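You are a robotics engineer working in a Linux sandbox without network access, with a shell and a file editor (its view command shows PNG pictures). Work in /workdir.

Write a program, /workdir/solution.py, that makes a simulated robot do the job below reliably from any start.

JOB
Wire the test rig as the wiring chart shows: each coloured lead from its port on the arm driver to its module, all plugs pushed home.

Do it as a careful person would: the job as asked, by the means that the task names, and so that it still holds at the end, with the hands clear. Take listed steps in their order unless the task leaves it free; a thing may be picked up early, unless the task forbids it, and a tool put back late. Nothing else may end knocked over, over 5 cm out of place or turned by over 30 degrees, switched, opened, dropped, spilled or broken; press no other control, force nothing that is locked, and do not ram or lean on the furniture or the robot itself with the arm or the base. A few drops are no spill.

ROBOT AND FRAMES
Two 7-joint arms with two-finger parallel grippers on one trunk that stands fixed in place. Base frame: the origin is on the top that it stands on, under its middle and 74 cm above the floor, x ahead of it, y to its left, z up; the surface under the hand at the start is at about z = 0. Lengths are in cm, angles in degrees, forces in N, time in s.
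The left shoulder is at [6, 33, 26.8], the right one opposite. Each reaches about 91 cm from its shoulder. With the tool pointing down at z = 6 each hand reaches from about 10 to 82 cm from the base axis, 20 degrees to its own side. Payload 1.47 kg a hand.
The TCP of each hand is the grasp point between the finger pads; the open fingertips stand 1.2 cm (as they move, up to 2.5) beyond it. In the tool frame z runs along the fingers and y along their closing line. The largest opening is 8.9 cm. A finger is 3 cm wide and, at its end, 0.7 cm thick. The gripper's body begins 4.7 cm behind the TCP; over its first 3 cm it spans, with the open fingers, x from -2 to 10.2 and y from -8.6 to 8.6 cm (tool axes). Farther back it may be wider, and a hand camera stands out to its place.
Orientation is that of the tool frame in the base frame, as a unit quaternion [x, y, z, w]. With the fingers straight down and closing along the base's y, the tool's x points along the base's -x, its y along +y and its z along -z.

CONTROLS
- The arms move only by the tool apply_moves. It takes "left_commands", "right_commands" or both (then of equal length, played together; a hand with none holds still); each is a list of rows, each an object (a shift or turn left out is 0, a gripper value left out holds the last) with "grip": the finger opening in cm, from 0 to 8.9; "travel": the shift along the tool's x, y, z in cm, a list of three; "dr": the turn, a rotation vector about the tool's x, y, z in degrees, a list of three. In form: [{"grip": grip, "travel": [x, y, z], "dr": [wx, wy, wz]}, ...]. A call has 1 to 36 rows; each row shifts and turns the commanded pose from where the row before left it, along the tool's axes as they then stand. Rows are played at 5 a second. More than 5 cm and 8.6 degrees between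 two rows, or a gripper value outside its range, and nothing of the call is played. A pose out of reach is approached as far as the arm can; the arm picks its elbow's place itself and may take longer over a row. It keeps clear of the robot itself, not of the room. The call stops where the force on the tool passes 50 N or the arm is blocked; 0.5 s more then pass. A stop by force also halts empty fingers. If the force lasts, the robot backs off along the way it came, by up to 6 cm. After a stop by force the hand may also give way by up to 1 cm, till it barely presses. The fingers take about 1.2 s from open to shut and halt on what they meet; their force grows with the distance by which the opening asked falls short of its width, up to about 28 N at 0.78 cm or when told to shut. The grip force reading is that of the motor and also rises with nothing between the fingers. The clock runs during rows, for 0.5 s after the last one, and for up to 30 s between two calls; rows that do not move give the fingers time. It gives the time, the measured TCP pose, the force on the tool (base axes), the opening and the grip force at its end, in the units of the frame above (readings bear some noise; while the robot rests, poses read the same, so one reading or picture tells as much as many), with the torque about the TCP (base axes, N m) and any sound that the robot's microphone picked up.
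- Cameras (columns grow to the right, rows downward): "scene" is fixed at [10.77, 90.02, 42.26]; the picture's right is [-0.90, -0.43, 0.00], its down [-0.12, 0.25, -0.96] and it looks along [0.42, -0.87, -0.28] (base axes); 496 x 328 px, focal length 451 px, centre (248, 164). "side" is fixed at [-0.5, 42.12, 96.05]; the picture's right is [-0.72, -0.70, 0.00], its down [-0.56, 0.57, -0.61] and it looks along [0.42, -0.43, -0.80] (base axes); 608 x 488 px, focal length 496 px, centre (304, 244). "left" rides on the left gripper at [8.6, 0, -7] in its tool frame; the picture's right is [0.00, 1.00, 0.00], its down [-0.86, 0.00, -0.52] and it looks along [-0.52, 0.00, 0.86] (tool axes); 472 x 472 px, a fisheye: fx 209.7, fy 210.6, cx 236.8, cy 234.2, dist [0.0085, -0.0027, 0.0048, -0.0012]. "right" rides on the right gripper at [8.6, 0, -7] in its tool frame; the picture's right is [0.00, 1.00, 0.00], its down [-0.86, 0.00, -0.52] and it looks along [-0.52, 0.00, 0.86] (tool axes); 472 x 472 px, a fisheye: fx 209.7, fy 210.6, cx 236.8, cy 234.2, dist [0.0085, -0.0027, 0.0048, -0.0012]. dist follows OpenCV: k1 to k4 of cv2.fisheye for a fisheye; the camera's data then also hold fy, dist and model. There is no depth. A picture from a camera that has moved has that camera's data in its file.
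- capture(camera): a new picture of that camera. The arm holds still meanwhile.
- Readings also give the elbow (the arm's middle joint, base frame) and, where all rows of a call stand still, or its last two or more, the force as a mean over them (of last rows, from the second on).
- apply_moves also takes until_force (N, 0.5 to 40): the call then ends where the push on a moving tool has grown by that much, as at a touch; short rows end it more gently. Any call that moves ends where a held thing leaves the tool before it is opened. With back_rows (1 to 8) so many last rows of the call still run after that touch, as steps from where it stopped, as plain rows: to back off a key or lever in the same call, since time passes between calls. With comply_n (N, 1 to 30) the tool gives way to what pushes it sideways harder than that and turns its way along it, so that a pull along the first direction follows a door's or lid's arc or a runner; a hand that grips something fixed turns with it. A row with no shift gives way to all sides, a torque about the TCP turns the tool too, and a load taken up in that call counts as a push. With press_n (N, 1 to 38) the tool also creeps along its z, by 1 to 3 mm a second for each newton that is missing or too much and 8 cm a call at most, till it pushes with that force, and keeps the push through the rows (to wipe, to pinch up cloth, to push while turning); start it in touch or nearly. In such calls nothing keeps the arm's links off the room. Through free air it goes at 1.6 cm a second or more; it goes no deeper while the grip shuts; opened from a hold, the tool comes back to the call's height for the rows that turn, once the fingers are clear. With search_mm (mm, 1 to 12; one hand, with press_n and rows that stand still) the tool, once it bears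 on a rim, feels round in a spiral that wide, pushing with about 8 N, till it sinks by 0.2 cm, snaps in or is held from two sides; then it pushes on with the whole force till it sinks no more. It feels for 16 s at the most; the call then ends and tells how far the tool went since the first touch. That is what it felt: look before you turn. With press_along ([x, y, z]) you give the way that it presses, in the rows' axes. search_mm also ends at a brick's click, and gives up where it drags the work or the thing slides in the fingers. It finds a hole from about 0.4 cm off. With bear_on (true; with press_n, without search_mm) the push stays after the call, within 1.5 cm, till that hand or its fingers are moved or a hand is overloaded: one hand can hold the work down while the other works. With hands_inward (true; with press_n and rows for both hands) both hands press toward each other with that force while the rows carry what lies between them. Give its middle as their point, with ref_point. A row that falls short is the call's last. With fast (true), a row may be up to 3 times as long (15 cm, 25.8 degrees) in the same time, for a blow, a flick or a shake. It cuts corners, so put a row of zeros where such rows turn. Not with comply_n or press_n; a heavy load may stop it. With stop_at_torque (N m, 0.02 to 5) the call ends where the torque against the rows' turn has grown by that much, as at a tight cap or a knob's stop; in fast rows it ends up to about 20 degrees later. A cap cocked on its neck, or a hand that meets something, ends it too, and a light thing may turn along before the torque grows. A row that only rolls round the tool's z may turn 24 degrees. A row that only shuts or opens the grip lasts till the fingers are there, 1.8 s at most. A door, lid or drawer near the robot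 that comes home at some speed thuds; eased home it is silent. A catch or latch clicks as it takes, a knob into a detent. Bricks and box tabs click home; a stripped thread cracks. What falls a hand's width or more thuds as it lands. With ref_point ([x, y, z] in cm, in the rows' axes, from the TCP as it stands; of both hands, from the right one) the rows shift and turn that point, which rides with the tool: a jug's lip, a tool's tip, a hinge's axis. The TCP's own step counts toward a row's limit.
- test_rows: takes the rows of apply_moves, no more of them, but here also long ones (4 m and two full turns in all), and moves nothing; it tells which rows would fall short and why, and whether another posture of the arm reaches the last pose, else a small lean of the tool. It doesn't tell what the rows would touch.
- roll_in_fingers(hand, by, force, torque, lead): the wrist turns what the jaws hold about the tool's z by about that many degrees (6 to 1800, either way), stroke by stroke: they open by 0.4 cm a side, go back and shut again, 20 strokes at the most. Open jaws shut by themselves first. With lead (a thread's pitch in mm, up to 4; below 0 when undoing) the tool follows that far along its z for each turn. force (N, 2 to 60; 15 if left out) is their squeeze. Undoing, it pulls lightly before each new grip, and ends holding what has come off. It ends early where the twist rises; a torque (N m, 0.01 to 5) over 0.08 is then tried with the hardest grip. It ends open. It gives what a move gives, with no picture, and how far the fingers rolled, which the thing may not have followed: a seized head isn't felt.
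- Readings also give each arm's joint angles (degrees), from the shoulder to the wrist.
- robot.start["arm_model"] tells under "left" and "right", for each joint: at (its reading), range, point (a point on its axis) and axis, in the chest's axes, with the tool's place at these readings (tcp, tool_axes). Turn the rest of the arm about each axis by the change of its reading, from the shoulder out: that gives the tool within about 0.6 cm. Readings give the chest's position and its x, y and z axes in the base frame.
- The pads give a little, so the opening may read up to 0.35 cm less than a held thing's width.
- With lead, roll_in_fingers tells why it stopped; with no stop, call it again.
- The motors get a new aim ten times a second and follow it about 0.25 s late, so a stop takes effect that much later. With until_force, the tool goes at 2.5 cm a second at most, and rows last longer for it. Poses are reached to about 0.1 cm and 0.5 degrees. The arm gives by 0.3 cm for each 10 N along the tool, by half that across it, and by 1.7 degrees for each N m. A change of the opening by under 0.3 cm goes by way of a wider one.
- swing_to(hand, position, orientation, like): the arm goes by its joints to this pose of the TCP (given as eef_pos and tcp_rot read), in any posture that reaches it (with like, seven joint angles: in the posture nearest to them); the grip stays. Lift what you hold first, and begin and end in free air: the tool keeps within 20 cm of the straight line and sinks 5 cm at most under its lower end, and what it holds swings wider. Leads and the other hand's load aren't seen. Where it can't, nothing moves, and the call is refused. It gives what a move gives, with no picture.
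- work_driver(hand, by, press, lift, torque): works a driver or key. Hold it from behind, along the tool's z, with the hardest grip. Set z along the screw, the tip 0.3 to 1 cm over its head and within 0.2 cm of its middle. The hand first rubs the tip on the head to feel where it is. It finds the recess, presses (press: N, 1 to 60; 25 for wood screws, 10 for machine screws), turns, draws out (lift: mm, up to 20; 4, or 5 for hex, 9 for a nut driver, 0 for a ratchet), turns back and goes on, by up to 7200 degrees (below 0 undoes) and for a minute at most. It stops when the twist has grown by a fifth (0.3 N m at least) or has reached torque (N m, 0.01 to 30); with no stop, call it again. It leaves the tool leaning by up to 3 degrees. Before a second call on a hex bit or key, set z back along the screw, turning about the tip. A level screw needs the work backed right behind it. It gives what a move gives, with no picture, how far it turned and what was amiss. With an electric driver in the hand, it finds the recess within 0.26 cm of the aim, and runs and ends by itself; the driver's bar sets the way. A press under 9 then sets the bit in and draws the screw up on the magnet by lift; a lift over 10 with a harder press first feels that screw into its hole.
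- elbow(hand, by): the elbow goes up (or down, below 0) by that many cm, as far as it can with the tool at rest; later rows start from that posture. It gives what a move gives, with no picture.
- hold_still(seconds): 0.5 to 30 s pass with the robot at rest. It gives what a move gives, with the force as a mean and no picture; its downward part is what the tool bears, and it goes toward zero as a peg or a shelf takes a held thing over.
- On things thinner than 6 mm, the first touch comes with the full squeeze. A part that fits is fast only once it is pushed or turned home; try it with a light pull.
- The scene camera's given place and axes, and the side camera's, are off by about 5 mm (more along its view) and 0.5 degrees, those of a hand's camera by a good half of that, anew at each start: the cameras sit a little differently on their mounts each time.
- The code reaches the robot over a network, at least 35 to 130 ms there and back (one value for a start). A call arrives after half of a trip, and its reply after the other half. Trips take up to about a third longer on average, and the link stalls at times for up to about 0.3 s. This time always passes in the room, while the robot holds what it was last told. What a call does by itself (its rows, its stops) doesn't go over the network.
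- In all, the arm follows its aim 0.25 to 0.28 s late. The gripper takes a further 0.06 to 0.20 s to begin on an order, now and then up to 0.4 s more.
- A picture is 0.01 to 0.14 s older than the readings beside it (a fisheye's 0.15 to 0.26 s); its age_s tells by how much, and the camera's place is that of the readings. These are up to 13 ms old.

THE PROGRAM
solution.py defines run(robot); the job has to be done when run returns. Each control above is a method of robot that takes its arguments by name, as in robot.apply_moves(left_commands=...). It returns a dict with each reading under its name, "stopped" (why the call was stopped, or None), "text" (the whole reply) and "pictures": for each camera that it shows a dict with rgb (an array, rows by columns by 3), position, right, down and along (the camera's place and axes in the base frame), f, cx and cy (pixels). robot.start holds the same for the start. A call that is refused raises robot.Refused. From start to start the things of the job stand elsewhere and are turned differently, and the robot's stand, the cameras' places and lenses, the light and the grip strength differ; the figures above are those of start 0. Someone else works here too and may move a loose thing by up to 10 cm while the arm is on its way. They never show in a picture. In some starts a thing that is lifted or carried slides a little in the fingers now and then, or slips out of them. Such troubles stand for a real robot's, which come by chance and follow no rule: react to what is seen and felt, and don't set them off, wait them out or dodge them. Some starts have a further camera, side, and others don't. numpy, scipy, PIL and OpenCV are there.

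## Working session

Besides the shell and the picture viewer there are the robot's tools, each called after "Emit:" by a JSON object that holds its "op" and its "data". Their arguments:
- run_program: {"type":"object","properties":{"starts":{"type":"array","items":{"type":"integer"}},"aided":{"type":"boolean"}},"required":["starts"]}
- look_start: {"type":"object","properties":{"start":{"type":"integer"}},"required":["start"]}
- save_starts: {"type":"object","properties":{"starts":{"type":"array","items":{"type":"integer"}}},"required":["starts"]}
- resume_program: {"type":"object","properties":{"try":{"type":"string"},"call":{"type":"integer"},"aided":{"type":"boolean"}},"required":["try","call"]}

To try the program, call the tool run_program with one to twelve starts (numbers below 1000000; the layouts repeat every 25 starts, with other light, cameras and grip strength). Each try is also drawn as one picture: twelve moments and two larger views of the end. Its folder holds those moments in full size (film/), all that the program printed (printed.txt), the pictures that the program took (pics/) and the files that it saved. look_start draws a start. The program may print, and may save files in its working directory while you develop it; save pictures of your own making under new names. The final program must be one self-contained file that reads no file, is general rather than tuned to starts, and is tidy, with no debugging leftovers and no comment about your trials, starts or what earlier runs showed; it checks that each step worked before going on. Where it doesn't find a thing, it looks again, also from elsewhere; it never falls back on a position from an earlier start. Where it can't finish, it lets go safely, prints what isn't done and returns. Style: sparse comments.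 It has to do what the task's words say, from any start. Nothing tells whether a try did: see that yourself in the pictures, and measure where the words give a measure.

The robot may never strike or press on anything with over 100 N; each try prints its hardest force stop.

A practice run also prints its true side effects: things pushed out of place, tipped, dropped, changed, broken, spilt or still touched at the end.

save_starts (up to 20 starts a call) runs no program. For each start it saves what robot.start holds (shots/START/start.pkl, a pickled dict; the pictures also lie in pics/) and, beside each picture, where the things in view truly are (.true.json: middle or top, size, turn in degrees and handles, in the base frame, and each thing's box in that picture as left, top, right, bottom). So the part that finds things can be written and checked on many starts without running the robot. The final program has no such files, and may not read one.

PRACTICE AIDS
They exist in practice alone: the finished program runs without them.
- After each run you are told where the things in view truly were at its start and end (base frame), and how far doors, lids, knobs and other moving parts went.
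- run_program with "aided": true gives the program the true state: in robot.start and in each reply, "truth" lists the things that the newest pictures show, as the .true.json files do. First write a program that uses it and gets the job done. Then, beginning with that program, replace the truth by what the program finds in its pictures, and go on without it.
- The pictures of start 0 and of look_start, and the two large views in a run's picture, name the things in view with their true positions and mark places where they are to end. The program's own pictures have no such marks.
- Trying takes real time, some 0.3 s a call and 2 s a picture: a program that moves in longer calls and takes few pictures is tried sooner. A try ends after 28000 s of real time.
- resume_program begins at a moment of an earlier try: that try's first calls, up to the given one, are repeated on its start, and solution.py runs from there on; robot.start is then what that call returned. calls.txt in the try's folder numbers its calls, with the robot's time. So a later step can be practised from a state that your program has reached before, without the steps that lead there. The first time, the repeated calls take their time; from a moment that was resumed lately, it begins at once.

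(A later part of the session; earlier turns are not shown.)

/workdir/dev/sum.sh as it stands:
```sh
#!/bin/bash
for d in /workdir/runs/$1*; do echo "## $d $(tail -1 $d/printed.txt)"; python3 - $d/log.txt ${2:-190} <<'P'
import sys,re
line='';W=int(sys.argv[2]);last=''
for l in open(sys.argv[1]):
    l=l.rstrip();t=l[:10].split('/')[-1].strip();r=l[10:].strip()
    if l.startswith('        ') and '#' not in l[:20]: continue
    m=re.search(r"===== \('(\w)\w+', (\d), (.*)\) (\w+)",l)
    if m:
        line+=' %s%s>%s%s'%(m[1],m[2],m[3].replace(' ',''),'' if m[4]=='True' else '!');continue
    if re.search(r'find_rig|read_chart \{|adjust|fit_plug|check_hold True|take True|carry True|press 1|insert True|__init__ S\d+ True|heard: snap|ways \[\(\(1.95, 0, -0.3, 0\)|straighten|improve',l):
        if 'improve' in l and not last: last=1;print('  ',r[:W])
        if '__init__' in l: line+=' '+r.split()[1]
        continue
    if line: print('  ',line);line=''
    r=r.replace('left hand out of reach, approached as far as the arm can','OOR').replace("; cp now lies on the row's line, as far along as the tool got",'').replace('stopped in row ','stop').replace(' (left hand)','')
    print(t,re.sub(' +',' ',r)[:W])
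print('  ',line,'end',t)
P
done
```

Emit:
{"op": "run_program", "data": {"starts": [481,506,487,494,495,496,497,488,493,483,499,485]}}

```text
start 481: the program ran to its end; ended at 580 s after 282 calls; force stops 0; side effects: none; picture: runs/030_start481/film.png
truly, at the start (base frame, cm): yellow lead middle [32.7, 0.3, 0.3]; yellow plug middle [44.9, 0.7, 0.8], turned -106.0 degrees; yellow plug middle [42.9, -6.2, 0.8], turned -106.0 degrees; red lead middle [18.9, 0.8, 0.4]; red plug middle [31.1, 0.5, 0.8], turned -108.0 degrees; red plug middle [28.7, -6.3, 0.8], turned -109.0 degrees; green lead middle [29.2, 27.2, 0.3]; green plug middle [41.3, 28.9, 0.8], turned -100.0 degrees; green plug middle [40.2, 21.7, 0.8], turned -100.0 degrees; blue lead middle [28.2, 13.5, 0.3]; blue plug middle [40.1, 16.0, 0.8], turned -95.0 degrees; blue plug middle [39.5, 8.9, 0.8], turned -95.0 degrees; folded red t-shirt middle [29.0, 53.8, 3.1], turned -89.0 degrees; folded red t-shirt middle [29.3, 54.2, 1.0], turned -91.0 degrees; rubber pad middle [35.0, -30.8, 1.4], turned -90.0 degrees; thumb nut middle [26.7, -30.8, 1.5], turned -90.0 degrees
truly, at the end (base frame, cm): yellow lead middle [35.8, 2.8, 1.9]; yellow plug middle [45.9, 13.9, 4.0], turned -90.0 degrees; yellow plug middle [46.0, -8.5, 4.0], turned -91.0 degrees; red lead middle [35.7, 20.4, 2.2]; red plug middle [45.9, 31.5, 4.1], turned -90.0 degrees; red plug middle [45.9, 9.3, 4.0], turned -90.0 degrees; green lead middle [36.5, -6.2, 3.5]; green plug middle [46.0, -17.5, 4.1], turned -90.0 degrees; green plug middle [46.0, 4.7, 4.0], turned -90.0 degrees; blue lead middle [35.9, 10.7, 1.8]; blue plug middle [45.9, 22.5, 4.0], turned -89.0 degrees; blue plug middle [46.0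, 0.1, 4.1], turned -90.0 degrees; relay middle [35.0, -44.0, 2.4], turned -90.0 degrees; vacuum pump middle [35.0, -37.8, 3.8], turned -90.0 degrees; clamp plate middle [43.0, -37.0, 2.3], turned -90.0 degrees; thumb nut middle [26.7, -43.2, 1.5], turned -90.0 degrees
All leads are plugged in as the chart shows.

start 506: the program ran to its end; ended at 595 s after 287 calls; force stops 0; side effects: none; picture: runs/030_start506/film.png
truly, at the start (base frame, cm): yellow lead middle [32.7, 0.3, 0.3]; yellow plug middle [44.9, 0.7, 0.8], turned -106.0 degrees; yellow plug middle [42.9, -6.3, 0.8], turned -106.0 degrees; red lead middle [18.9, 0.8, 0.4]; red plug middle [31.1, 0.5, 0.8], turned -108.0 degrees; red plug middle [28.7, -6.3, 0.8], turned -109.0 degrees; green lead middle [29.3, 27.2, 0.3]; green plug middle [41.4, 28.8, 0.8], turned -100.0 degrees; green plug middle [40.2, 21.7, 0.8], turned -100.0 degrees; blue lead middle [28.2, 13.5, 0.3]; blue plug middle [40.1, 16.0, 0.8], turned -95.0 degrees; blue plug middle [39.5, 8.9, 0.8], turned -95.0 degrees; folded red t-shirt middle [29.0, 53.8, 3.1], turned -89.0 degrees; folded red t-shirt middle [29.3, 54.2, 1.0], turned -91.0 degrees; rubber pad middle [35.0, -30.8, 1.4], turned -90.0 degrees
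truly, at the end (base frame, cm): yellow lead middle [35.8, 2.7, 2.0]; yellow plug middle [45.9, 13.9, 4.1], turned -89.0 degrees; yellow plug middle [45.9, -8.5, 4.0], turned -90.0 degrees; red lead middle [35.7, 20.3, 2.2]; red plug middle [45.9, 31.5, 4.1], turned -90.0 degrees; red plug middle [45.9, 9.3, 4.0], turned -90.0 degrees; green lead middle [36.5, -6.2, 3.6]; green plug middle [45.9, -17.5, 4.1], turned -90.0 degrees; green plug middle [45.9, 4.7, 4.1], turned -90.0 degrees; blue lead middle [35.9, 10.6, 1.8]; blue plug middle [45.9, 22.4, 4.0], turned -88.0 degrees; blue plug middle [45.9, 0.1, 4.1], turned -90.0 degrees; relay middle [35.0, -44.0, 2.4], turned -90.0 degrees; vacuum pump middle [35.0, -37.8, 3.8], turned -90.0 degrees; clamp plate middle [43.0, -37.0, 2.3], turned -90.0 degrees; thumb nut middle [26.7, -43.2, 1.5], turned -90.0 degrees
All leads are plugged in as the chart shows.

start 487: the program ran to its end; ended at 972 s after 470 calls; force stops 0; side effects: none; picture: runs/030_start487/film.png
truly, at the start (base frame, cm): yellow lead middle [26.7, -9.0, 0.4]; yellow plug middle [34.5, 0.4, 0.8], turned -61.0 degrees; yellow plug middle [38.5, -5.7, 0.8], turned -57.0 degrees; red lead middle [26.5, -12.6, 0.5]; red plug middle [38.9, -14.2, 0.8], turned -112.0 degrees; red plug middle [35.4, -20.5, 0.8], turned -111.0 degrees; green lead middle [23.5, 28.2, 0.4]; green plug middle [34.2, 34.1, 0.8], turned -78.0 degrees; green plug middle [35.5, 27.2, 0.8], turned -82.0 degrees; blue lead middle [27.7, 24.6, 0.3]; blue plug middle [39.6, 21.5, 0.8], turned -122.0 degrees; blue plug middle [35.6, 15.5, 0.8], turned -117.0 degrees; rubber pad middle [30.0, -30.8, 1.4], turned -90.0 degrees; thumb nut middle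 [21.7, -30.8, 1.5], turned -90.0 degrees; clamp plate middle [38.0, -37.0, 2.3], turned -90.0 degrees; vacuum pump middle [30.0, -37.8, 3.8], turned -90.0 degrees
truly, at the end (base frame, cm): yellow lead middle [32.3, 5.4, 2.8]; yellow plug middle [40.9, 13.9, 3.9], turned -90.0 degrees; yellow plug middle [41.0, -8.4, 4.0], turned -92.0 degrees; red lead middle [32.6, 17.0, 3.7]; red plug middle [40.9, 9.3, 4.0], turned -90.0 degrees; red plug middle [40.9, 31.5, 4.0], turned -88.0 degrees; green lead middle [31.8, -6.3, 3.2]; green plug middle [41.0, -17.5, 4.1], turned -90.0 degrees; green plug middle [40.9, 4.7, 4.1], turned -90.0 degrees; blue lead middle [30.8, 12.6, 2.6]; blue plug middle [40.9, 22.5, 4.0], turned -90.0 degrees; blue plug middle [41.0, 0.1, 4.0], turned -91.0 degrees; relay middle [30.0, -44.0, 2.4], turned -90.0 degrees; vacuum pump middle [30.0, -37.8, 3.8], turned -90.0 degrees; clamp plate middle [38.0, -37.0, 2.3], turned -90.0 degrees; large parts board middle [29.5, -37.0, 1.0], turned -90.0 degrees
All leads are plugged in as the chart shows.

start 494: the program ran to its end; ended at 757 s after 364 calls; force stops 0; side effects: none; picture: runs/030_start494/film.png
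truly, at the start (base frame, cm): yellow lead middle [27.6, -3.3, 0.7]; yellow plug middle [37.1, 3.9, 0.8], turned -69.0 degrees; yellow plug middle [39.7, -2.8, 0.8], turned -69.0 degrees; red lead middle [25.0, -4.2, 0.3]; red plug middle [36.5, -8.2, 0.8], turned -126.0 degrees; red plug middle [32.2, -14.1, 0.8], turned -127.0 degrees; green lead middle [26.4, 24.0, 0.3]; green plug middle [37.1, 29.8, 0.8], turned -79.0 degrees; green plug middle [38.6, 22.7, 0.8], turned -79.0 degrees; blue lead middle [17.8, 2.9, 0.4]; blue plug middle [29.1, 7.8, 0.8], turned -83.0 degrees; blue plug middle [29.7, 0.6, 0.8], turned -84.0 degrees; rubber pad middle [30.0, -30.8, 1.4], turned -90.0 degrees; thumb nut middle [21.7, -30.8, 1.5], turned -90.0 degrees; folded red t-shirt middle [24.0, 53.8, 3.1], turned -89.0 degrees; clamp plate middle [38.0, -37.0, 2.3], turned -90.0 degrees
truly, at the end (base frame, cm): yellow lead middle [30.8, 2.7, 2.1]; yellow plug middle [40.9, 13.9, 4.0], turned -89.0 degrees; yellow plug middle [40.9, -8.5, 4.0], turned -89.0 degrees; red lead middle [31.7, 19.9, 3.6]; red plug middle [40.9, 9.3, 4.0], turned -90.0 degrees; red plug middle [40.9, 31.5, 4.1], turned -88.0 degrees; green lead middle [31.9, -6.3, 3.4]; green plug middle [41.0, -17.5, 4.0], turned -90.0 degrees; green plug middle [40.9, 4.7, 4.1], turned -90.0 degrees; blue lead middle [30.6, 11.4, 1.8]; blue plug middle [40.8, 22.4, 4.0], turned -87.0 degrees; blue plug middle [40.9, 0.2, 4.0], turned -94.0 degrees; relay middle [30.0, -44.0, 2.4], turned -90.0 degrees; vacuum pump middle [30.0, -37.8, 3.8], turned -90.0 degrees; clamp plate middle [38.0, -37.0, 2.3], turned -90.0 degrees; leaflet middle [55.9, -62.0, 15.4], turned -90.0 degrees
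All leads are plugged in as the chart shows.

start 495: the program ran to its end; ended at 822 s after 430 calls; force stops 0; side effects: none; picture: runs/030_start495/film.png
truly, at the start (base frame, cm): yellow lead middle [24.4, 3.0, 0.3]; yellow plug middle [36.1, 6.5, 0.8], turned -90.0 degrees; yellow plug middle [36.0, -0.7, 0.8], turned -90.0 degrees; red lead middle [23.5, -16.7, 0.3]; red plug middle [33.4, -9.5, 0.8], turned -71.0 degrees; red plug middle [35.7, -16.4, 0.8], turned -71.0 degrees; green lead middle [18.9, 20.1, 0.5]; green plug middle [27.4, 28.8, 0.8], turned -64.0 degrees; green plug middle [30.9, 22.5, 0.8], turned -60.0 degrees; blue lead middle [19.5, 17.5, 0.4]; blue plug middle [31.4, 15.2, 0.8], turned -119.0 degrees; blue plug middle [28.0, 8.7, 0.8], turned -116.0 degrees; rubber pad middle [30.0, -30.8, 1.4], turned -90.0 degrees; clamp plate middle [38.0, -37.0, 2.3], turned -90.0 degrees; vacuum pump middle [30.0, -37.8, 3.8], turned -90.0 degrees; thumb nut middle [21.7, -30.8, 1.5], turned -90.0 degrees
truly, at the end (base frame, cm): yellow lead middle [30.7, 2.8, 1.9]; yellow plug middle [40.9, 13.9, 4.0], turned -89.0 degrees; yellow plug middle [40.9, -8.5, 4.0], turned -91.0 degrees; red lead middle [34.7, 20.5, 2.8]; red plug middle [41.0, 9.3, 4.0], turned -104.0 degrees; red plug middle [40.9, 31.5, 4.1], turned -90.0 degrees; green lead middle [33.5, -2.3, 4.6]; green plug middle [40.9, 4.7, 4.0], turned -89.0 degrees; green plug middle [40.6, -17.4, 4.0], turned 85.0 degrees; blue lead middle [31.5, 10.3, 3.4]; blue plug middle [40.9, 22.4, 4.0], turned -88.0 degrees; blue plug middle [40.8, 0.1, 4.0], turned -91.0 degrees; relay middle [30.0, -44.0, 2.4], turned -90.0 degrees; vacuum pump middle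 [30.0, -37.8, 3.8], turned -90.0 degrees; clamp plate middle [38.0, -37.0, 2.3], turned -90.0 degrees; leaflet middle [55.9, -62.0, 15.4], turned -90.0 degrees
All leads are plugged in as the chart shows.

start 496: the program ran to its end; ended at 613 s after 292 calls; force stops 1, the hardest at 50 N; side effects: none; picture: runs/030_start496/film.png
truly, at the start (base frame, cm): yellow lead middle [26.5, 1.9, 0.5]; yellow plug middle [38.6, 5.7, 0.8], turned -85.0 degrees; yellow plug middle [37.7, -0.8, 0.8], turned -85.0 degrees; red lead middle [25.4, -4.7, 0.4]; red plug middle [37.1, -8.1, 0.8], turned -121.0 degrees; red plug middle [33.2, -14.0, 0.8], turned -124.0 degrees; green lead middle [26.8, 28.5, 0.3]; green plug middle [35.1, 37.5, 0.8], turned -60.0 degrees; green plug middle [38.7, 31.2, 0.8], turned -60.0 degrees; blue lead middle [31.0, 8.2, 0.3]; blue plug middle [38.8, 17.6, 0.8], turned -57.0 degrees; blue plug middle [42.7, 11.5, 0.8], turned -57.0 degrees; rubber pad middle [35.0, -25.8, 1.4], turned -90.0 degrees; clamp plate middle [43.0, -32.0, 2.3], turned -90.0 degrees; thumb nut middle [26.7, -25.8, 1.5], turned -90.0 degrees; vacuum pump middle [35.0, -32.8, 3.8], turned -90.0 degrees
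truly, at the end (base frame, cm): yellow lead middle [37.8, 9.6, 2.8]; yellow plug middle [45.9, 18.9, 4.0], turned -88.0 degrees; yellow plug middle [45.9, -3.4, 4.0], turned -94.0 degrees; red lead middle [39.7, 20.4, 3.5]; red plug middle [45.9, 14.2, 4.0], turned -88.0 degrees; red plug middle [45.9, 36.4, 4.0], turned -88.0 degrees; green lead middle [36.4, 0.1, 4.3]; green plug middle [46.0, -12.5, 3.9], turned -90.0 degrees; green plug middle [45.9, 9.7, 4.0], turned -90.0 degrees; blue lead middle [35.8, 16.4, 1.8]; blue plug middle [45.9, 27.5, 4.0], turned -90.0 degrees; blue plug middle [45.9, 5.1, 4.0], turned -91.0 degrees; relay middle [35.0, -39.0, 2.4], turned -90.0 degrees; vacuum pump middle [35.0, -32.8, 3.8], turned -90.0 degrees; thumb nut middle [26.7, -38.2, 1.5], turned -90.0 degrees; pump chassis middle [31.0, -57.0, 4.1], turned -90.0 degrees
All leads are plugged in as the chart shows.

start 497: the program ran to its end; ended at 624 s after 299 calls; force stops 0; side effects: none; picture: runs/030_start497/film.png
truly, at the start (base frame, cm): yellow lead middle [32.2, 10.7, 0.4]; yellow plug middle [43.3, 16.2, 0.8], turned -86.0 degrees; yellow plug middle [43.8, 9.0, 0.8], turned -86.0 degrees; red lead middle [23.5, -2.1, 0.3]; red plug middle [34.1, 4.0, 0.8], turned -77.0 degrees; red plug middle [35.7, -3.0, 0.8], turned -77.0 degrees; green lead middle [23.0, 40.6, 0.3]; green plug middle [35.2, 41.3, 0.8], turned -104.0 degrees; green plug middle [33.5, 34.3, 0.8], turned -104.0 degrees; blue lead middle [24.3, 9.8, 0.3]; blue plug middle [34.4, 16.8, 0.8], turned -72.0 degrees; blue plug middle [36.5, 9.9, 0.8], turned -72.0 degrees; folded red t-shirt middle [29.0, 63.8, 3.1], turned -89.0 degrees; folded red t-shirt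 middle [29.3, 64.2, 1.0], turned -91.0 degrees; rubber pad middle [35.0, -20.8, 1.4], turned -90.0 degrees; thumb nut middle [26.7, -20.8, 1.5], turned -90.0 degrees
truly, at the end (base frame, cm): yellow lead middle [36.2, 14.8, 2.1]; yellow plug middle [45.9, 23.9, 4.0], turned -89.0 degrees; yellow plug middle [45.9, 1.6, 4.0], turned -92.0 degrees; red lead middle [36.5, 30.3, 3.1]; red plug middle [45.9, 19.3, 4.1], turned -90.0 degrees; red plug middle [46.0, 41.5, 4.0], turned -90.0 degrees; green lead middle [35.7, 3.7, 2.1]; green plug middle [46.0, 14.7, 4.0], turned -90.0 degrees; green plug middle [46.0, -7.5, 4.0], turned -90.0 degrees; blue lead middle [36.1, 19.9, 1.9]; blue plug middle [45.9, 32.5, 3.9], turned -90.0 degrees; blue plug middle [45.9, 10.1, 4.0], turned -90.0 degrees; relay middle [35.0, -34.0, 2.4], turned -90.0 degrees; pump chassis middle [31.0, -52.0, 4.1], turned -90.0 degrees; leaflet middle [60.9, -52.0, 15.4], turned -90.0 degrees; vacuum pump middle [35.0, -27.8, 3.8], turned -90.0 degrees
All leads are plugged in as the chart shows.

start 488: the program ran to its end; ended at 718 s after 333 calls; force stops 0; side effects: none; picture: runs/030_start488/film.png
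truly, at the start (base frame, cm): yellow lead middle [20.1, -3.1, 0.3]; yellow plug middle [29.6, 4.3, 0.8], turned -66.0 degrees; yellow plug middle [32.5, -2.3, 0.8], turned -66.0 degrees; red lead middle [16.9, -16.9, 0.3]; red plug middle [24.0, -6.9, 0.8], turned -53.0 degrees; red plug middle [28.4, -12.7, 0.8], turned -53.0 degrees; green lead middle [10.0, 15.2, 0.4]; green plug middle [20.0, 21.7, 0.8], turned -78.0 degrees; green plug middle [22.5, 14.8, 0.8], turned -74.0 degrees; blue lead middle [19.0, 15.3, 0.3]; blue plug middle [31.0, 17.0, 0.8], turned -98.0 degrees; blue plug middle [30.1, 9.9, 0.8], turned -99.0 degrees; rubber pad middle [25.0, -30.8, 1.4], turned -90.0 degrees; clamp plate middle [33.0, -37.0, 2.3], turned -90.0 degrees; thumb nut middle [16.7, -30.8, 1.5], turned -90.0 degrees; vacuum pump middle [25.0, -37.8, 3.8], turned -90.0 degrees
truly, at the end (base frame, cm): yellow lead middle [25.8, 3.1, 1.9]; yellow plug middle [35.9, 13.9, 4.1], turned -90.0 degrees; yellow plug middle [35.9, -8.5, 4.0], turned -90.0 degrees; red lead middle [26.5, 20.2, 3.7]; red plug middle [35.9, 9.3, 4.1], turned -91.0 degrees; red plug middle [35.9, 31.5, 4.1], turned -90.0 degrees; green lead middle [26.6, -6.2, 3.5]; green plug middle [36.0, -17.5, 4.1], turned -90.0 degrees; green plug middle [35.9, 4.7, 4.0], turned -90.0 degrees; blue lead middle [25.7, 11.4, 2.0]; blue plug middle [35.9, 22.5, 4.0], turned -90.0 degrees; blue plug middle [35.9, 0.1, 4.0], turned -90.0 degrees; leaflet middle [50.9, -62.0, 15.4], turned -90.0 degrees; clamp plate middle [33.0, -37.0, 2.3], turned -90.0 degrees; relay middle [25.0, -44.0, 2.4], turned -90.0 degrees; vacuum pump middle [25.0, -37.8, 3.8], turned -90.0 degrees
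All leads are plugged in as the chart shows.

start 493: the program ran to its end; ended at 726 s after 351 calls; force stops 0; side effects: none; picture: runs/030_start493/film.png
truly, at the start (base frame, cm): yellow lead middle [14.1, -1.3, 0.4]; yellow plug middle [24.2, 5.6, 0.8], turned -68.0 degrees; yellow plug middle [25.9, -0.1, 0.8], turned -71.0 degrees; red lead middle [15.6, -5.9, 0.4]; red plug middle [27.7, -7.3, 0.8], turned -114.0 degrees; red plug middle [24.9, -13.8, 0.8], turned -113.0 degrees; green lead middle [18.3, 22.9, 0.4]; green plug middle [26.4, 31.9, 0.8], turned -59.0 degrees; green plug middle [30.3, 25.7, 0.8], turned -65.0 degrees; blue lead middle [22.3, 23.2, 0.4]; blue plug middle [34.0, 19.2, 0.8], turned -127.0 degrees; blue plug middle [29.4, 13.3, 0.8], turned -122.0 degrees; rubber pad middle [25.0, -30.8, 1.4], turned -90.0 degrees; folded red t-shirt middle [19.0, 53.8, 3.1], turned -89.0 degrees; clamp plate middle [33.0, -37.0, 2.3], turned -90.0 degrees; folded red t-shirt middle [19.3, 54.2, 1.0], turned -91.0 degrees
truly, at the end (base frame, cm): yellow lead middle [30.5, 5.2, 3.5]; yellow plug middle [35.9, 13.8, 4.0], turned -87.0 degrees; yellow plug middle [36.0, -8.4, 4.0], turned -92.0 degrees; red lead middle [30.1, 15.8, 3.0]; red plug middle [35.9, 31.4, 4.0], turned -87.0 degrees; red plug middle [35.9, 9.3, 4.1], turned -90.0 degrees; green lead middle [30.4, -1.4, 2.4]; green plug middle [35.9, -17.4, 4.0], turned -94.0 degrees; green plug middle [35.9, 4.7, 4.0], turned -90.0 degrees; blue lead middle [27.2, 13.7, 1.9]; blue plug middle [35.9, 22.5, 3.9], turned -90.0 degrees; blue plug middle [35.9, 0.2, 4.0], turned -92.0 degrees; leaflet middle [50.9, -62.0, 15.4], turned -90.0 degrees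; clamp plate middle [33.0, -37.0, 2.3], turned -90.0 degrees; relay middle [25.0, -44.0, 2.4], turned -90.0 degrees; vacuum pump middle [25.0, -37.8, 3.8], turned -90.0 degrees
All leads are plugged in as the chart shows.

start 483: the program ran to its end; ended at 686 s after 309 calls; force stops 0; side effects: none; picture: runs/030_start483/film.png
truly, at the start (base frame, cm): yellow lead middle [25.8, 0.6, 0.3]; yellow plug middle [37.3, 4.6, 0.8], turned -88.0 degrees; yellow plug middle [37.5, -2.6, 0.8], turned -88.0 degrees; red lead middle [16.2, -9.1, 0.3]; red plug middle [28.4, -8.6, 0.8], turned -105.0 degrees; red plug middle [26.5, -15.6, 0.8], turned -105.0 degrees; green lead middle [26.1, 17.7, 0.3]; green plug middle [38.6, 20.6, 0.8], turned -89.0 degrees; green plug middle [36.8, 13.5, 0.8], turned -92.0 degrees; blue lead middle [26.2, 19.4, 0.4]; blue plug middle [36.7, 24.2, 0.8], turned -85.0 degrees; blue plug middle [38.8, 17.4, 0.8], turned -87.0 degrees; rubber pad middle [30.0, -30.8, 1.4], turned -90.0 degrees; clamp plate middle [38.0, -37.0, 2.3], turned -90.0 degrees; thumb nut middle [21.7, -30.8, 1.5], turned -90.0 degrees; folded red t-shirt middle [24.0, 53.8, 3.1], turned -89.0 degrees
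truly, at the end (base frame, cm): yellow lead middle [30.8, 2.8, 1.8]; yellow plug middle [40.9, 13.9, 4.0], turned -90.0 degrees; yellow plug middle [40.9, -8.5, 4.0], turned -91.0 degrees; red lead middle [32.5, 19.8, 3.2]; red plug middle [40.9, 9.3, 4.0], turned -90.0 degrees; red plug middle [40.9, 31.5, 4.1], turned -90.0 degrees; green lead middle [31.6, -6.2, 3.6]; green plug middle [40.9, -17.5, 4.1], turned -90.0 degrees; green plug middle [40.9, 4.7, 4.1], turned -90.0 degrees; blue lead middle [30.6, 12.3, 3.0]; blue plug middle [40.9, 22.5, 4.1], turned -90.0 degrees; blue plug middle [40.9, 0.1, 4.1], turned -90.0 degrees; relay middle [30.0, -44.0, 2.4], turned -90.0 degrees; vacuum pump middle [30.0, -37.8, 3.8], turned -90.0 degrees; clamp plate middle [38.0, -37.0, 2.3], turned -90.0 degrees; large parts board middle [29.5, -37.0, 1.0], turned -90.0 degrees
All leads are plugged in as the chart shows.

start 499: the program ran to its end; ended at 641 s after 312 calls; force stops 0; side effects: none; picture: runs/030_start499/film.png
truly, at the start (base frame, cm): yellow lead middle [20.4, -4.9, 0.3]; yellow plug middle [29.5, 3.3, 0.8], turned -65.0 degrees; yellow plug middle [32.5, -3.3, 0.8], turned -65.0 degrees; red lead middle [23.9, -20.6, 0.3]; red plug middle [32.2, -11.7, 0.8], turned -60.0 degrees; red plug middle [35.8, -17.9, 0.8], turned -60.0 degrees; green lead middle [25.2, 32.1, 0.3]; green plug middle [37.0, 35.1, 0.8], turned -93.0 degrees; green plug middle [36.7, 28.0, 0.8], turned -93.0 degrees; blue lead middle [21.7, 10.6, 0.3]; blue plug middle [32.9, 15.5, 0.8], turned -84.0 degrees; blue plug middle [33.7, 8.4, 0.8], turned -84.0 degrees; folded red t-shirt middle [24.0, 53.8, 3.1], turned -89.0 degrees; folded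 red t-shirt middle [24.3, 54.2, 1.0], turned -91.0 degrees; rubber pad middle [30.0, -30.8, 1.4], turned -90.0 degrees; thumb nut middle [21.7, -30.8, 1.5], turned -90.0 degrees
truly, at the end (base frame, cm): yellow lead middle [30.7, 2.8, 2.1]; yellow plug middle [41.0, 13.9, 4.0], turned -90.0 degrees; yellow plug middle [40.9, -8.5, 4.0], turned -91.0 degrees; red lead middle [31.5, 20.2, 3.8]; red plug middle [40.9, 9.3, 4.1], turned -90.0 degrees; red plug middle [40.9, 31.5, 4.1], turned -90.0 degrees; green lead middle [30.7, -6.3, 2.2]; green plug middle [40.9, 4.7, 4.0], turned -90.0 degrees; green plug middle [40.9, -17.5, 4.1], turned -90.0 degrees; blue lead middle [30.8, 11.4, 1.9]; blue plug middle [40.9, 22.5, 4.0], turned -90.0 degrees; blue plug middle [40.9, 0.1, 4.0], turned -90.0 degrees; relay middle [30.0, -44.0, 2.4], turned -90.0 degrees; vacuum pump middle [30.0, -37.8, 3.8], turned -90.0 degrees; clamp plate middle [38.0, -37.0, 2.3], turned -90.0 degrees; large parts board middle [29.5, -37.0, 1.0], turned -90.0 degrees
All leads are plugged in as the chart shows.

start 485: the program ran to its end; ended at 595 s after 286 calls; force stops 0; side effects: none; picture: runs/030_start485/film.png
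truly, at the start (base frame, cm): yellow lead middle [21.3, -7.5, 0.4]; yellow plug middle [30.0, 1.1, 0.8], turned -64.0 degrees; yellow plug middle [33.2, -5.4, 0.8], turned -64.0 degrees; red lead middle [13.0, -13.4, 0.3]; red plug middle [23.8, -7.5, 0.8], turned -79.0 degrees; red plug middle [25.2, -14.6, 0.8], turned -79.0 degrees; green lead middle [25.3, 30.4, 0.3]; green plug middle [37.5, 30.9, 0.8], turned -105.0 degrees; green plug middle [35.7, 23.9, 0.8], turned -105.0 degrees; blue lead middle [27.3, 17.0, 0.3]; blue plug middle [39.4, 18.9, 0.8], turned -98.0 degrees; blue plug middle [38.4, 11.8, 0.8], turned -98.0 degrees; rubber pad middle [30.0, -30.8, 1.4], turned -90.0 degrees; thumb nut middle [21.7, -30.8, 1.5], turned -90.0 degrees; clamp plate middle [38.0, -37.0, 2.3], turned -90.0 degrees; folded red t-shirt middle [24.0, 53.8, 3.1], turned -89.0 degrees
truly, at the end (base frame, cm): yellow lead middle [30.8, 2.8, 2.0]; yellow plug middle [40.9, 13.9, 4.0], turned -90.0 degrees; yellow plug middle [40.9, -8.5, 4.0], turned -90.0 degrees; red lead middle [30.7, 20.3, 2.2]; red plug middle [40.9, 31.5, 4.1], turned -90.0 degrees; red plug middle [40.9, 9.3, 4.0], turned -90.0 degrees; green lead middle [31.6, -6.2, 3.5]; green plug middle [40.9, -17.5, 4.1], turned -90.0 degrees; green plug middle [40.9, 4.7, 4.1], turned -90.0 degrees; blue lead middle [30.7, 11.1, 1.9]; blue plug middle [40.9, 22.4, 4.0], turned -87.0 degrees; blue plug middle [41.0, 0.1, 4.0], turned -90.0 degrees; relay middle [30.0, -44.0, 2.4], turned -90.0 degrees; vacuum pump middle [30.0, -37.8, 3.8], turned -90.0 degrees; clamp plate middle [38.0, -37.0, 2.3], turned -90.0 degrees; large parts board middle [29.5, -37.0, 1.0], turned -90.0 degrees
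All leads are plugged in as the chart shows.
```

```bash
cd /workdir && dev/sum.sh 030 230 2>/dev/null | grep -v -E "stop2: FORCE|improve" | cut -c1-250; tail -42 runs/030_start495/log.txt | cut -c1-260
```

```text
## /workdir/runs/030_start481 All leads are plugged in as the chart shows.
    S0 r0>(-15,15.5) S1 y0>6 S2 b0>1 S3 y1>2 S4 b1>5 S5 r1>3 S6 g1>4 S7 g0>7 S8 r0>0 S9 end bl
## /workdir/runs/030_start483 All leads are plugged in as the chart shows.
    S0 y1>6 S1
152.3 # left ["stop6: FORCE"] (-4.03 10.35 3.32 y3 p0.1) [ 19. 3. 7. 152. -1. 25. -150.] [-0.1, -0.6, 0.4] 2.38
    b1>(-19.5,-2.5) S2 g0>(-15,7) S3 y0>2 S4 r1>3 S5 g0>4 S6 g1>7 S7 r0>0 S8 b0>1 S9 b1>5 S10 end bl
## /workdir/runs/030_start485 All leads are plugged in as the chart shows.
    S0 b0>1 S1 b1>5 S2 y1>2 S3 y0>6 S4
286.7 ways [((2.9, 0, -0.3, 0), (-19.5, 11)), ((2.9, 15, -0.22, 0), (-19.5, 11))]
    r0>(-19.5,11) S5 r1>3 S6 g1>4 S7 g0>7 S8 r0>0 S9 end bl
## /workdir/runs/030_start487 All leads are plugged in as the chart shows.
    S0
56.1 ways [((2.4, 0, -0.3, 0), 6), ((2.4, 15, -0.22, 0), 6)]
    y1>6 S1
128.6 ways [((1.7, -15, -0.22, 0), (-15, 29)), ((0.5, 0, -0.3, 0), (-15, 29))]
    g1>(-15,29) S2 y0>2 S3 g0>(-19.5,11)
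295.4 __init__ S4 False
312.9 __init__ S5 False
312.9 ways [((2.4, 15, -0.22, 0), 1), ((2.9, 15, -0.22, 0), 1)]
    b0>1
375.6 __init__ S6 False
395.4 __init__ S7 False
395.4 ways [((2.4, 15, -0.22, 0), 5), ((2.9, 0, -0.3, 0), 5)]
    b1>5
458.9 __init__ S8 False
476.4 __init__ S9 False
476.4 ways [((2.4, 0, -0.3, 0), 3), ((2.9, 0, -0.3, 0), 3)]
    r0>3
537.6 __init__ S10 False
    S11 r1>(-5,11)
622.3 __init__ S12 False
638.7 __init__ S13 False
    r1>0
696.3 __init__ S14 False
712.7 __init__ S15 False
712.7 ways [((1.7, -15, -0.22, 0), (-19.5, 2.5)), ((0.5, 0, -0.3, 0), (-19.5, 2.5))]
    g0>4! S16 g0>4 S17
811.9 ways [((-2.3, -15, -0.3, 0), (-15, 20))]
830.1 take False hand (-17.71 27.27 8.57 y83 p-14.9) [ -1 -48 -24 178 -4 53 -111] w=1.47
    g1>7! S18
849.2 ways []
863.4 # left ["stop6: FORCE"] (-18.81 14.87 2.54 y75 p0.1) [ 41. -25. -16. 181. -16. 24. -63.] [0.1, -1.6, 0.2] 1.49
865.4 grip -> 0.36 at (-18.80 15.01 2.54 y75 p0.0)
872.0 tug None hand (-18.73 12.86 8.75 y15 p0.3) [ 56 -44 -26 176 -24 47 -112] w=1.43
    g1>7! S19 g1>7 S20 end bl
## /workdir/runs/030_start488 All leads are plugged in as the chart shows.
    S0 y1>6 S1
126.9 ways [((1.95, 25, 0.03, 1), (-19.5, -11)), ((1.95, 0, -0.3, 1), (-19.5, -11))]
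144.8 # left ["OOR: row 15 (row 15: the arm would meet the robot's body; short by 1.2 cm and"] (-9.23 17.71 16.32 y123 p-27.4) [ -7. -72. 11. 180. 39. 62. -76.] [0.8, 0.1, -0.2] 3.18
145.6 # left ["OOR: row 1 (row 1: the arm would meet the robot's body; short by 1.4 cm and 7"] (-9.22 17.71 16.34 y123 p-27.4) [ -7. -72. 11. 180. 39. 62. -76.] [-0.2, 0.3, 0.2] 3.18
146.5 # left ["OOR: row 1 (row 1: the arm would meet the robot's body; short by 1.5 cm and 7"] (-9.22 17.72 16.34 y123 p-27.4) [ -7. -72. 11. 180. 39. 62. -76.] [-0.6, 0.2, 0.8] 3.18
147.3 # left ["OOR: row 1 (row 1: the arm would meet the robot's body; short by 1.5 cm and 7"] (-9.22 17.72 16.34 y123 p-27.4) [ -7. -72. 11. 180. 39. 62. -76.] [0.9, 0.3, 0.3] 3.18
147.3 move SHORT want (-18.63 6.76 8.05 y-164 p-25.0) got (-9.22 17.72 16.34 y123 p-27.4) [ -7. -72. 11. 180. 39. 62. -76.]
147.3 take False hand (-9.22 17.72 16.34 y123 p-27.4) [ -7 -72 11 180 39 62 -76] w=3.18
    g0>(-19.5,-11)! S2
164.3 ways [((1.95, 25, 0.03, 1), (-19.5, -11)), ((1.95, 0, -0.3, 1), (-19.5, -11))]
    g0>(-19.5,-11) S3 b0>5 S4 b1>1 S5 y0>2 S6
412.1 ways [((1.7, -15, -0.22, 0), (-19.5, 7)), ((-2.3, -15, -0.3, 0), (-19.5, 7))]
    g1>(-19.5,7) S7 r1>3 S8 r0>0 S9
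590.2 ways [((2.9, 0, -0.3, 0), 4), ((2.4, 15, -0.22, 0), 4)]
    g0>4 S10
644.6 ways [((1.95, 0, 0.05, 0), 7), ((2.4, 15, 0.15, 0), 7)]
    g1>7 S11 end bl
## /workdir/runs/030_start493 All leads are plugged in as the chart shows.
    S0 y1>2 S1 y0>6 S2 b0>5 S3 b1>1 S4 g1>4 S5 r0>(-19.5,-20) S6
403.8 ways [((1.7, -15, -0.22, 0), (-5, 11)), ((0.5, 0, -0.3, 0), (-5, 11))]
    g0>7! S7 r1>0
518.7 __init__ S8 False
    S9
534.6 ways []
554.8 # left ["stop4: FORCE"] (-7.34 14.27 2.71 y-10 p0.0) [ 29. -11. -3. 170. -2. 21. -163.] [-1.7, -0.3, 2.4] 1.47
557.2 grip -> 0.33 at (-7.37 14.23 2.76 y-10 p-0.0)
564.2 # left ["stop1: FORCE"] (-17.35 10.35 2.84 y3 p0.2) [ 43. -25. 10. 181. 10. 24. -135.] [1.0, -0.2, 1.3] 0.33
566.6 tug None hand (-17.26 10.27 8.91 y3 p0.1) [ 42 -44 8 177 8 47 -134] w=1.55
    g0>7! S10 g0>7 S11
654.7 ways [((1.95, 25, 0.03, 1), 3), ((1.95, 0, -0.3, 1), 3)]
    r0>3 S12 end bl
## /workdir/runs/030_start494 All leads are plugged in as the chart shows.
    S0 g0>(-19.5,11) S1 b0>1 S2 y0>2 S3 y1>6 S4 b1>5 S5
360.5 ways [((1.7, -15, -0.22, 0), (-19.5, 15.5))]
    g1>(-19.5,15.5) S6
432.1 take False hand (-15.88 7.58 10.15 y-47 p0.2) [ -61 93 108 158 -74 99 -130] w=2.40
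    g0>4! S7
452.8 ways [((-0.6, 0, -0.3, 0), (-19.5, -2.5)), ((-0.6, 0, -0.3, 1), (-19.5, -2.5))]
    g0>4! S8
498.6 ways [((2.4, 0, -0.3, 0), 3), ((2.4, 15, -0.22, 0), 3)]
    r1>3 S9 r0>0 S10 g0>4 S11 g1>7 S12 end bl
## /workdir/runs/030_start495 All leads are plugged in as the chart shows.
    S0 y1>6 S1 b1>5 S2 b0>1 S3 y0>2 S4 g1>4 S5 g0>7 S6
407.9 ways [((2.9, 15, -0.22, 0), 3), ((1.95, 0, -0.3, 0), 3)]
426.4 # left ["stop4: FORCE"] (-11.52 -17.42 2.88 y19 p14.9) [ 52. 25. 13. 121. -35. 38. -69.] [-0.4, 0.0, 0.1] 1.61
436.8 # left ["stop6: FORCE"] (-8.88 -3.85 10.65 y6 p15.0) [ 38. -5. 13. 147. -22. 31. -105.] [1.1, -2.4, -0.6] 1.61
436.8 carry False hand (-8.88 -3.85 10.65 y6 p15.0) [ 38 -5 13 147 -22 31 -105] w=1.61 plug (-5.30 -3.52 8.56 y6 p0.1)
441.5 # left ["stop13: FORCE"] (-8.86 -3.84 3.67 y6 p14.7) [ 38. 8. 11. 147. -39. 21. -90.] [-0.2, -0.9, 1.3] 1.61
    r0>3! S7
477.1 grip -> 1.70 at (-2.85 -24.10 6.17 y-5 p0.1)
478.4 # left ['LOAD work/push_home/press'] (-2.40 -24.18 6.15 y-5 p-0.9) [ 40. 40. 20. 91. -16. 53. -120.] [-15.1, 9.8, 4.9] 1.63
478.4 press 0 hand (-2.40 -24.18 6.15 y-5 p-0.9) [ 40 40 20 91 -16 53 -120] w=1.63 plug (0.04 -24.39 3.94 y-5 p-1.1)
481.5 push_home True hand (-2.34 -24.31 12.10 y-6 p0.2) [ 38 34 22 91 -14 57 -121] w=2.39
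491.2 # left ['LOAD work/push_home/press'] (-2.08 -6.85 6.28 y1 p-1.3) [ 23. 18. 21. 125. -9. 40. -129.] [-20.3, 6.7, 10.9] 1.58
491.2 press 0 hand (-2.08 -6.85 6.28 y1 p-1.3) [ 23 18 21 125 -9 40 -129] w=1.58 plug (0.05 -6.81 4.01 y1 p-1.0)
494.0 push_home True hand (-2.13 -6.90 12.44 y1 p-0.0) [ 20 9 24 125 -4 46 -132] w=2.39
515.2 # left ["stop4: FORCE", 'LOAD carry_out/carry'] (-8.66 -3.51 10.43 y3 p-0.2) [ 20. -1. 26. 140. 1. 40. -131.] [2.8, -5.2, -3.1] 1.63
515.2 carry False hand (-8.66 -3.51 10.43 y3 p-0.2) [ 20 -1 26 140 1 40 -131] w=1.63 plug (-6.74 -3.43 8.27 y3 p-0.0)
516.0 # left ['LOAD carry_out/put_down'] (-8.80 -3.52 10.50 y3 p0.1) [ 21. -1. 26. 140. 0. 40. -131.] [2.7, -6.6, -4.2] 1.63
522.1 # left ['LOAD carry_out/put_down/let_go'] (-8.92 -3.21 9.29 y3 p-0.6) [ 19. 0. 27. 141. 1. 39. -131.] [2.5, -6.5, -3.6] 2.27
    r0>3! S8
553.9 grip -> 0.21 at (-8.85 -3.08 8.21 y7 p-0.1)
562.8 # left ["stop3: FORCE"] (-8.79 -3.14 4.03 y7 p-0.1) [ 36. 8. 11. 143. -3. 29. -124.] [1.6, -1.2, 1.4] 2.4
564.7 take False hand (-8.74 -3.15 10.22 y7 p0.0) [ 35 -1 12 141 0 40 -126] w=2.40
    r0>3!
567.1 # left ['heard: pop'] (-13.33 -20.14 16.78 y38 p9.1) [ 47. 15. 22. 109. -16. 61. -65.] [0.0, -0.3, -0.4] 8.9
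    S9 g1>4 S10
630.6 ways [((-2.3, 0, -0.5, 0), (-19.5, -11)), ((0.5, 0, -0.3, 0), (-19.5, -11))]
648.3 grip -> 0.55 at (-6.22 0.79 2.88 y27 p-0.2)
    r0>3! S11
696.2 grip -> 1.77 at (-22.40 -14.25 3.24 y-25 p0.1)
    r0>3 S12 r1>0 S13 end bl
## /workdir/runs/030_start496 All leads are plugged in as the chart shows.
    S0 y0>6 S1 b1>1 S2 y1>2 S3 b0>5 S4 r1>3 S5 r0>(-5,11) S6 r0>0 S7
474.0 ways [((2.4, 0, -0.3, 0), 4), ((2.4, 15, -0.22, 0), 4)]
    g1>4 S8 g0>7 S9 end bl
## /workdir/runs/030_start497 All leads are plugged in as the chart shows.
    S0 y0>2 S1 y1>6 S2 b0>5 S3
274.9 # left ["stop7: FORCE"] (-14.73 -0.80 3.18 y17 p0.5) [ 9. -4. 24. 161. 3. 23. -132.] [0.8, 0.0, 0.2] 1.6
    b1>1 S4 g1>(-19.5,-11) S5 g0>4 S6 r1>3 S7 r0>0 S8 g1>7 S9 end bl
## /workdir/runs/030_start499 All leads are plugged in as the chart shows.
    S0 b1>1 S1 y1>2 S2 g1>(-19.5,-11) S3 y0>6 S4
    g0>(-15,20) S5 b0>5 S6 g0>4 S7 r0>3 S8 r1>0 S9 g1>7 S10 end bl
## /workdir/runs/030_start506 All leads are plugged in as the chart shows.
    S0 r1>(-15,15.5) S1 y0>6 S2 b0>1 S3 y1>2 S4 b1>5 S5 r0>3 S6 g1>4 S7 g0>7 S8 r1>0 S9 end bl
1204/648.3 take True hand (-6.22 0.79 2.88 y27 p-0.2) [  32    9    7  145   -2   26 -111] w=0.55 plug (-7.65 0.07 0.80 y27 p-0.0)
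1234/661.2 carry True hand (-18.98 -9.77 3.55 y60 p-0.2) [ 42   9  22 144  -7  28 -51] w=0.55 plug (-19.79 -11.16 1.47 y60 p-0.0)
1241/664.5 carry_out ===== ('red', 0, 3) False
1262/679.0 __init__ S11 True
        red   None (-9.98 -20.39 0.86 y-54 p0.6) q0.91 | None (-20.56 -15.19 1.13 y-26 p0.6) q0.90 L=37.3
        yellow6 (-0.00 -15.50 4.00 y0 p0.0) q0.91 | 2 (0.05 6.90 4.00 y0 p0.0) q0.89 L=38.5
        green 7 (-0.31 -24.50 4.00 y0 p0.0) q0.87 | 4 (0.02 -2.30 4.00 y0 p0.0) q0.86 L=36.3
        blue  5 (-0.13 -6.90 4.00 y0 p0.0) q0.88 | 1 (0.06 15.50 4.00 y0 p0.0) q0.85 L=38.9
1263/679.0 improve 9.8 (4.5) r0>3 r1>0
1263/679.0 ways [((1.95, 0, -0.3, 0), 3), ((2.4, 0, -0.3, 0), 3)]
1269/690.2 fit_plug   #75 (-20.52 -15.10 1.13 y-25 p0.6) d=(-0.01 0.10 0.00 y1 p-0.0)[0.87]
1274/696.2 grip    -> 1.77 at (-22.40 -14.25 3.24 y-25 p0.1)
1274/696.2 take True hand (-22.40 -14.25 3.24 y-25 p0.1) [  36   16   33  138  -17   30 -122] w=1.77 plug (-20.54 -15.12 1.13 y-25 p0.6)
1300/711.0 carry True hand (-4.24 2.38 6.02 y0 p-0.5) [  16    5   20  143   -3   33 -141] w=1.77 plug (-2.21 2.39 3.89 y0 p-0.0)
1302/712.0 fit_plug   #76 (-2.32 2.38 3.89 y0 p-0.0) d=(-0.14 0.00 0.00 y0 p-0.0)[0.85]
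1302/712.0 check_hold True hand (-4.21 2.37 6.02 y0 p-0.5) [  16    5   20  143   -3   33 -141] w=1.72 plug (-2.32 2.38 3.89 y0 p-0.0)
1314/720.0       # left ['the left tool went since the first touch: [0.95, 0.22, 0.26]', 'heard: snap', 'stopped in row 4 (left hand): it sank and bears again, or is held from two sides; cp is now the measured one'] (-1.90 2.47 6.35 y-0 p-3.0) [  14.    9.   2
1314/720.0 press 1 hand (-1.90 2.47 6.35 y-0 p-3.0) [  14    9   20  137   -2   37 -145] w=1.63 plug (-0.11 2.45 4.13 y-0 p-2.5)
1316/722.4 insert True hand (-3.00 2.35 12.29 y-0 p-2.9) [  14   -1   21  136    2   47 -147] w=2.39 
1316/722.4 carry_out ===== ('red', 0, 3) True
1336/737.5 __init__ S12 True
        red   3 (0.07 2.30 4.00 y0 p0.0) q0.88 | None (-9.75 -17.77 0.76 y-67 p-4.2) q0.89 L=38.2
        yellow2 (0.06 6.90 4.00 y0 p0.0) q0.91 | 6 (0.00 -15.50 4.00 y0 p0.0) q0.89 L=38.9
        green 4 (0.06 -2.30 4.00 y0 p0.0) q0.88 | 7 (-0.32 -24.50 4.00 y0 p0.0) q0.86 L=36.5
        blue  5 (-0.12 -6.90 4.00 y0 p0.0) q0.90 | 1 (0.07 15.50 4.00 y0 p0.0) q0.87 L=38.1
1336/737.5 improve 12.5 (12.5) r1>0
1336/737.5 ways [((1.95, 0, -0.3, 0), 0), ((2.4, 0, -0.3, 0), 0)]
1344/749.7 fit_plug   #81 (-9.72 -17.86 0.76 y-67 p-4.2) d=(0.09 -0.01 0.00 y-0 p-0.0)[0.96]
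1356/760.4 take True hand (-10.60 -16.03 3.04 y-67 p-0.3) [   3   42   58  119  -49   48 -155] w=1.60 plug (-9.80 -17.89 0.76 y-67 p-4.2)
1394/784.5 carry True hand (-4.76 24.43 6.51 y0 p4.1) [-108   41  102  158  -61   47 -134] w=1.60 plug (-2.57 24.42 4.39 y0 p0.1)
1397/785.6 fit_plug   #82 (-2.73 24.41 4.39 y0 p0.1) d=(-0.13 0.00 0.00 y0 p-0.0)[0.86]
1397/785.6 check_hold True hand (-4.79 24.42 6.51 y0 p4.1) [-108   41  102  158  -61   47 -134] w=1.60 plug (-2.73 24.41 4.39 y0 p0.1)
1405/791.6       # left ['the left tool went since the first touch: [0.89, 0.11, 0.21]', 'heard: snap', 'stopped in row 4 (left hand): it sank and bears again, or is held from two sides; cp is now the measured one'] (-1.89 24.57 6.21 y0 p1.3) [ -96.   38.   95
1405/791.6 press 1 hand (-1.89 24.57 6.21 y0 p1.3) [ -96   38   95  150  -57   49 -135] w=1.60 plug (0.06 24.62 3.99 y0 p-2.7)
1407/793.8 insert True hand (-2.87 24.59 12.36 y0 p1.6) [-108   46  112  150  -50   61 -139] w=2.43 
1407/793.8 carry_out ===== ('red', 1, 0) True
1410/798.5 straighten [-108.   46.  112.  150.  -50.   61. -139.] [  32.  -18.    1.  131.    0.   66. -147.]
1430/813.9 __init__ S13 True
        red   3 (0.07 2.30 4.00 y0 p0.0) q0.89 | 0 (0.01 24.50 4.00 y0 p0.0) q0.87 L=38.5
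        yellow2 (0.06 6.90 4.00 y0 p0.0) q0.91 | 6 (-0.00 -15.50 4.00 y0 p0.0) q0.90 L=38.4
        green 4 (0.03 -2.30 4.00 y0 p0.0) q0.88 | 7 (-0.33 -24.50 4.00 y0 p0.0) q0.85 L=36.1
        blue  5 (-0.13 -6.90 4.00 y0 p0.0) q0.90 | 1 (0.08 15.50 4.00 y0 p0.0) q0.87 L=38.4
```

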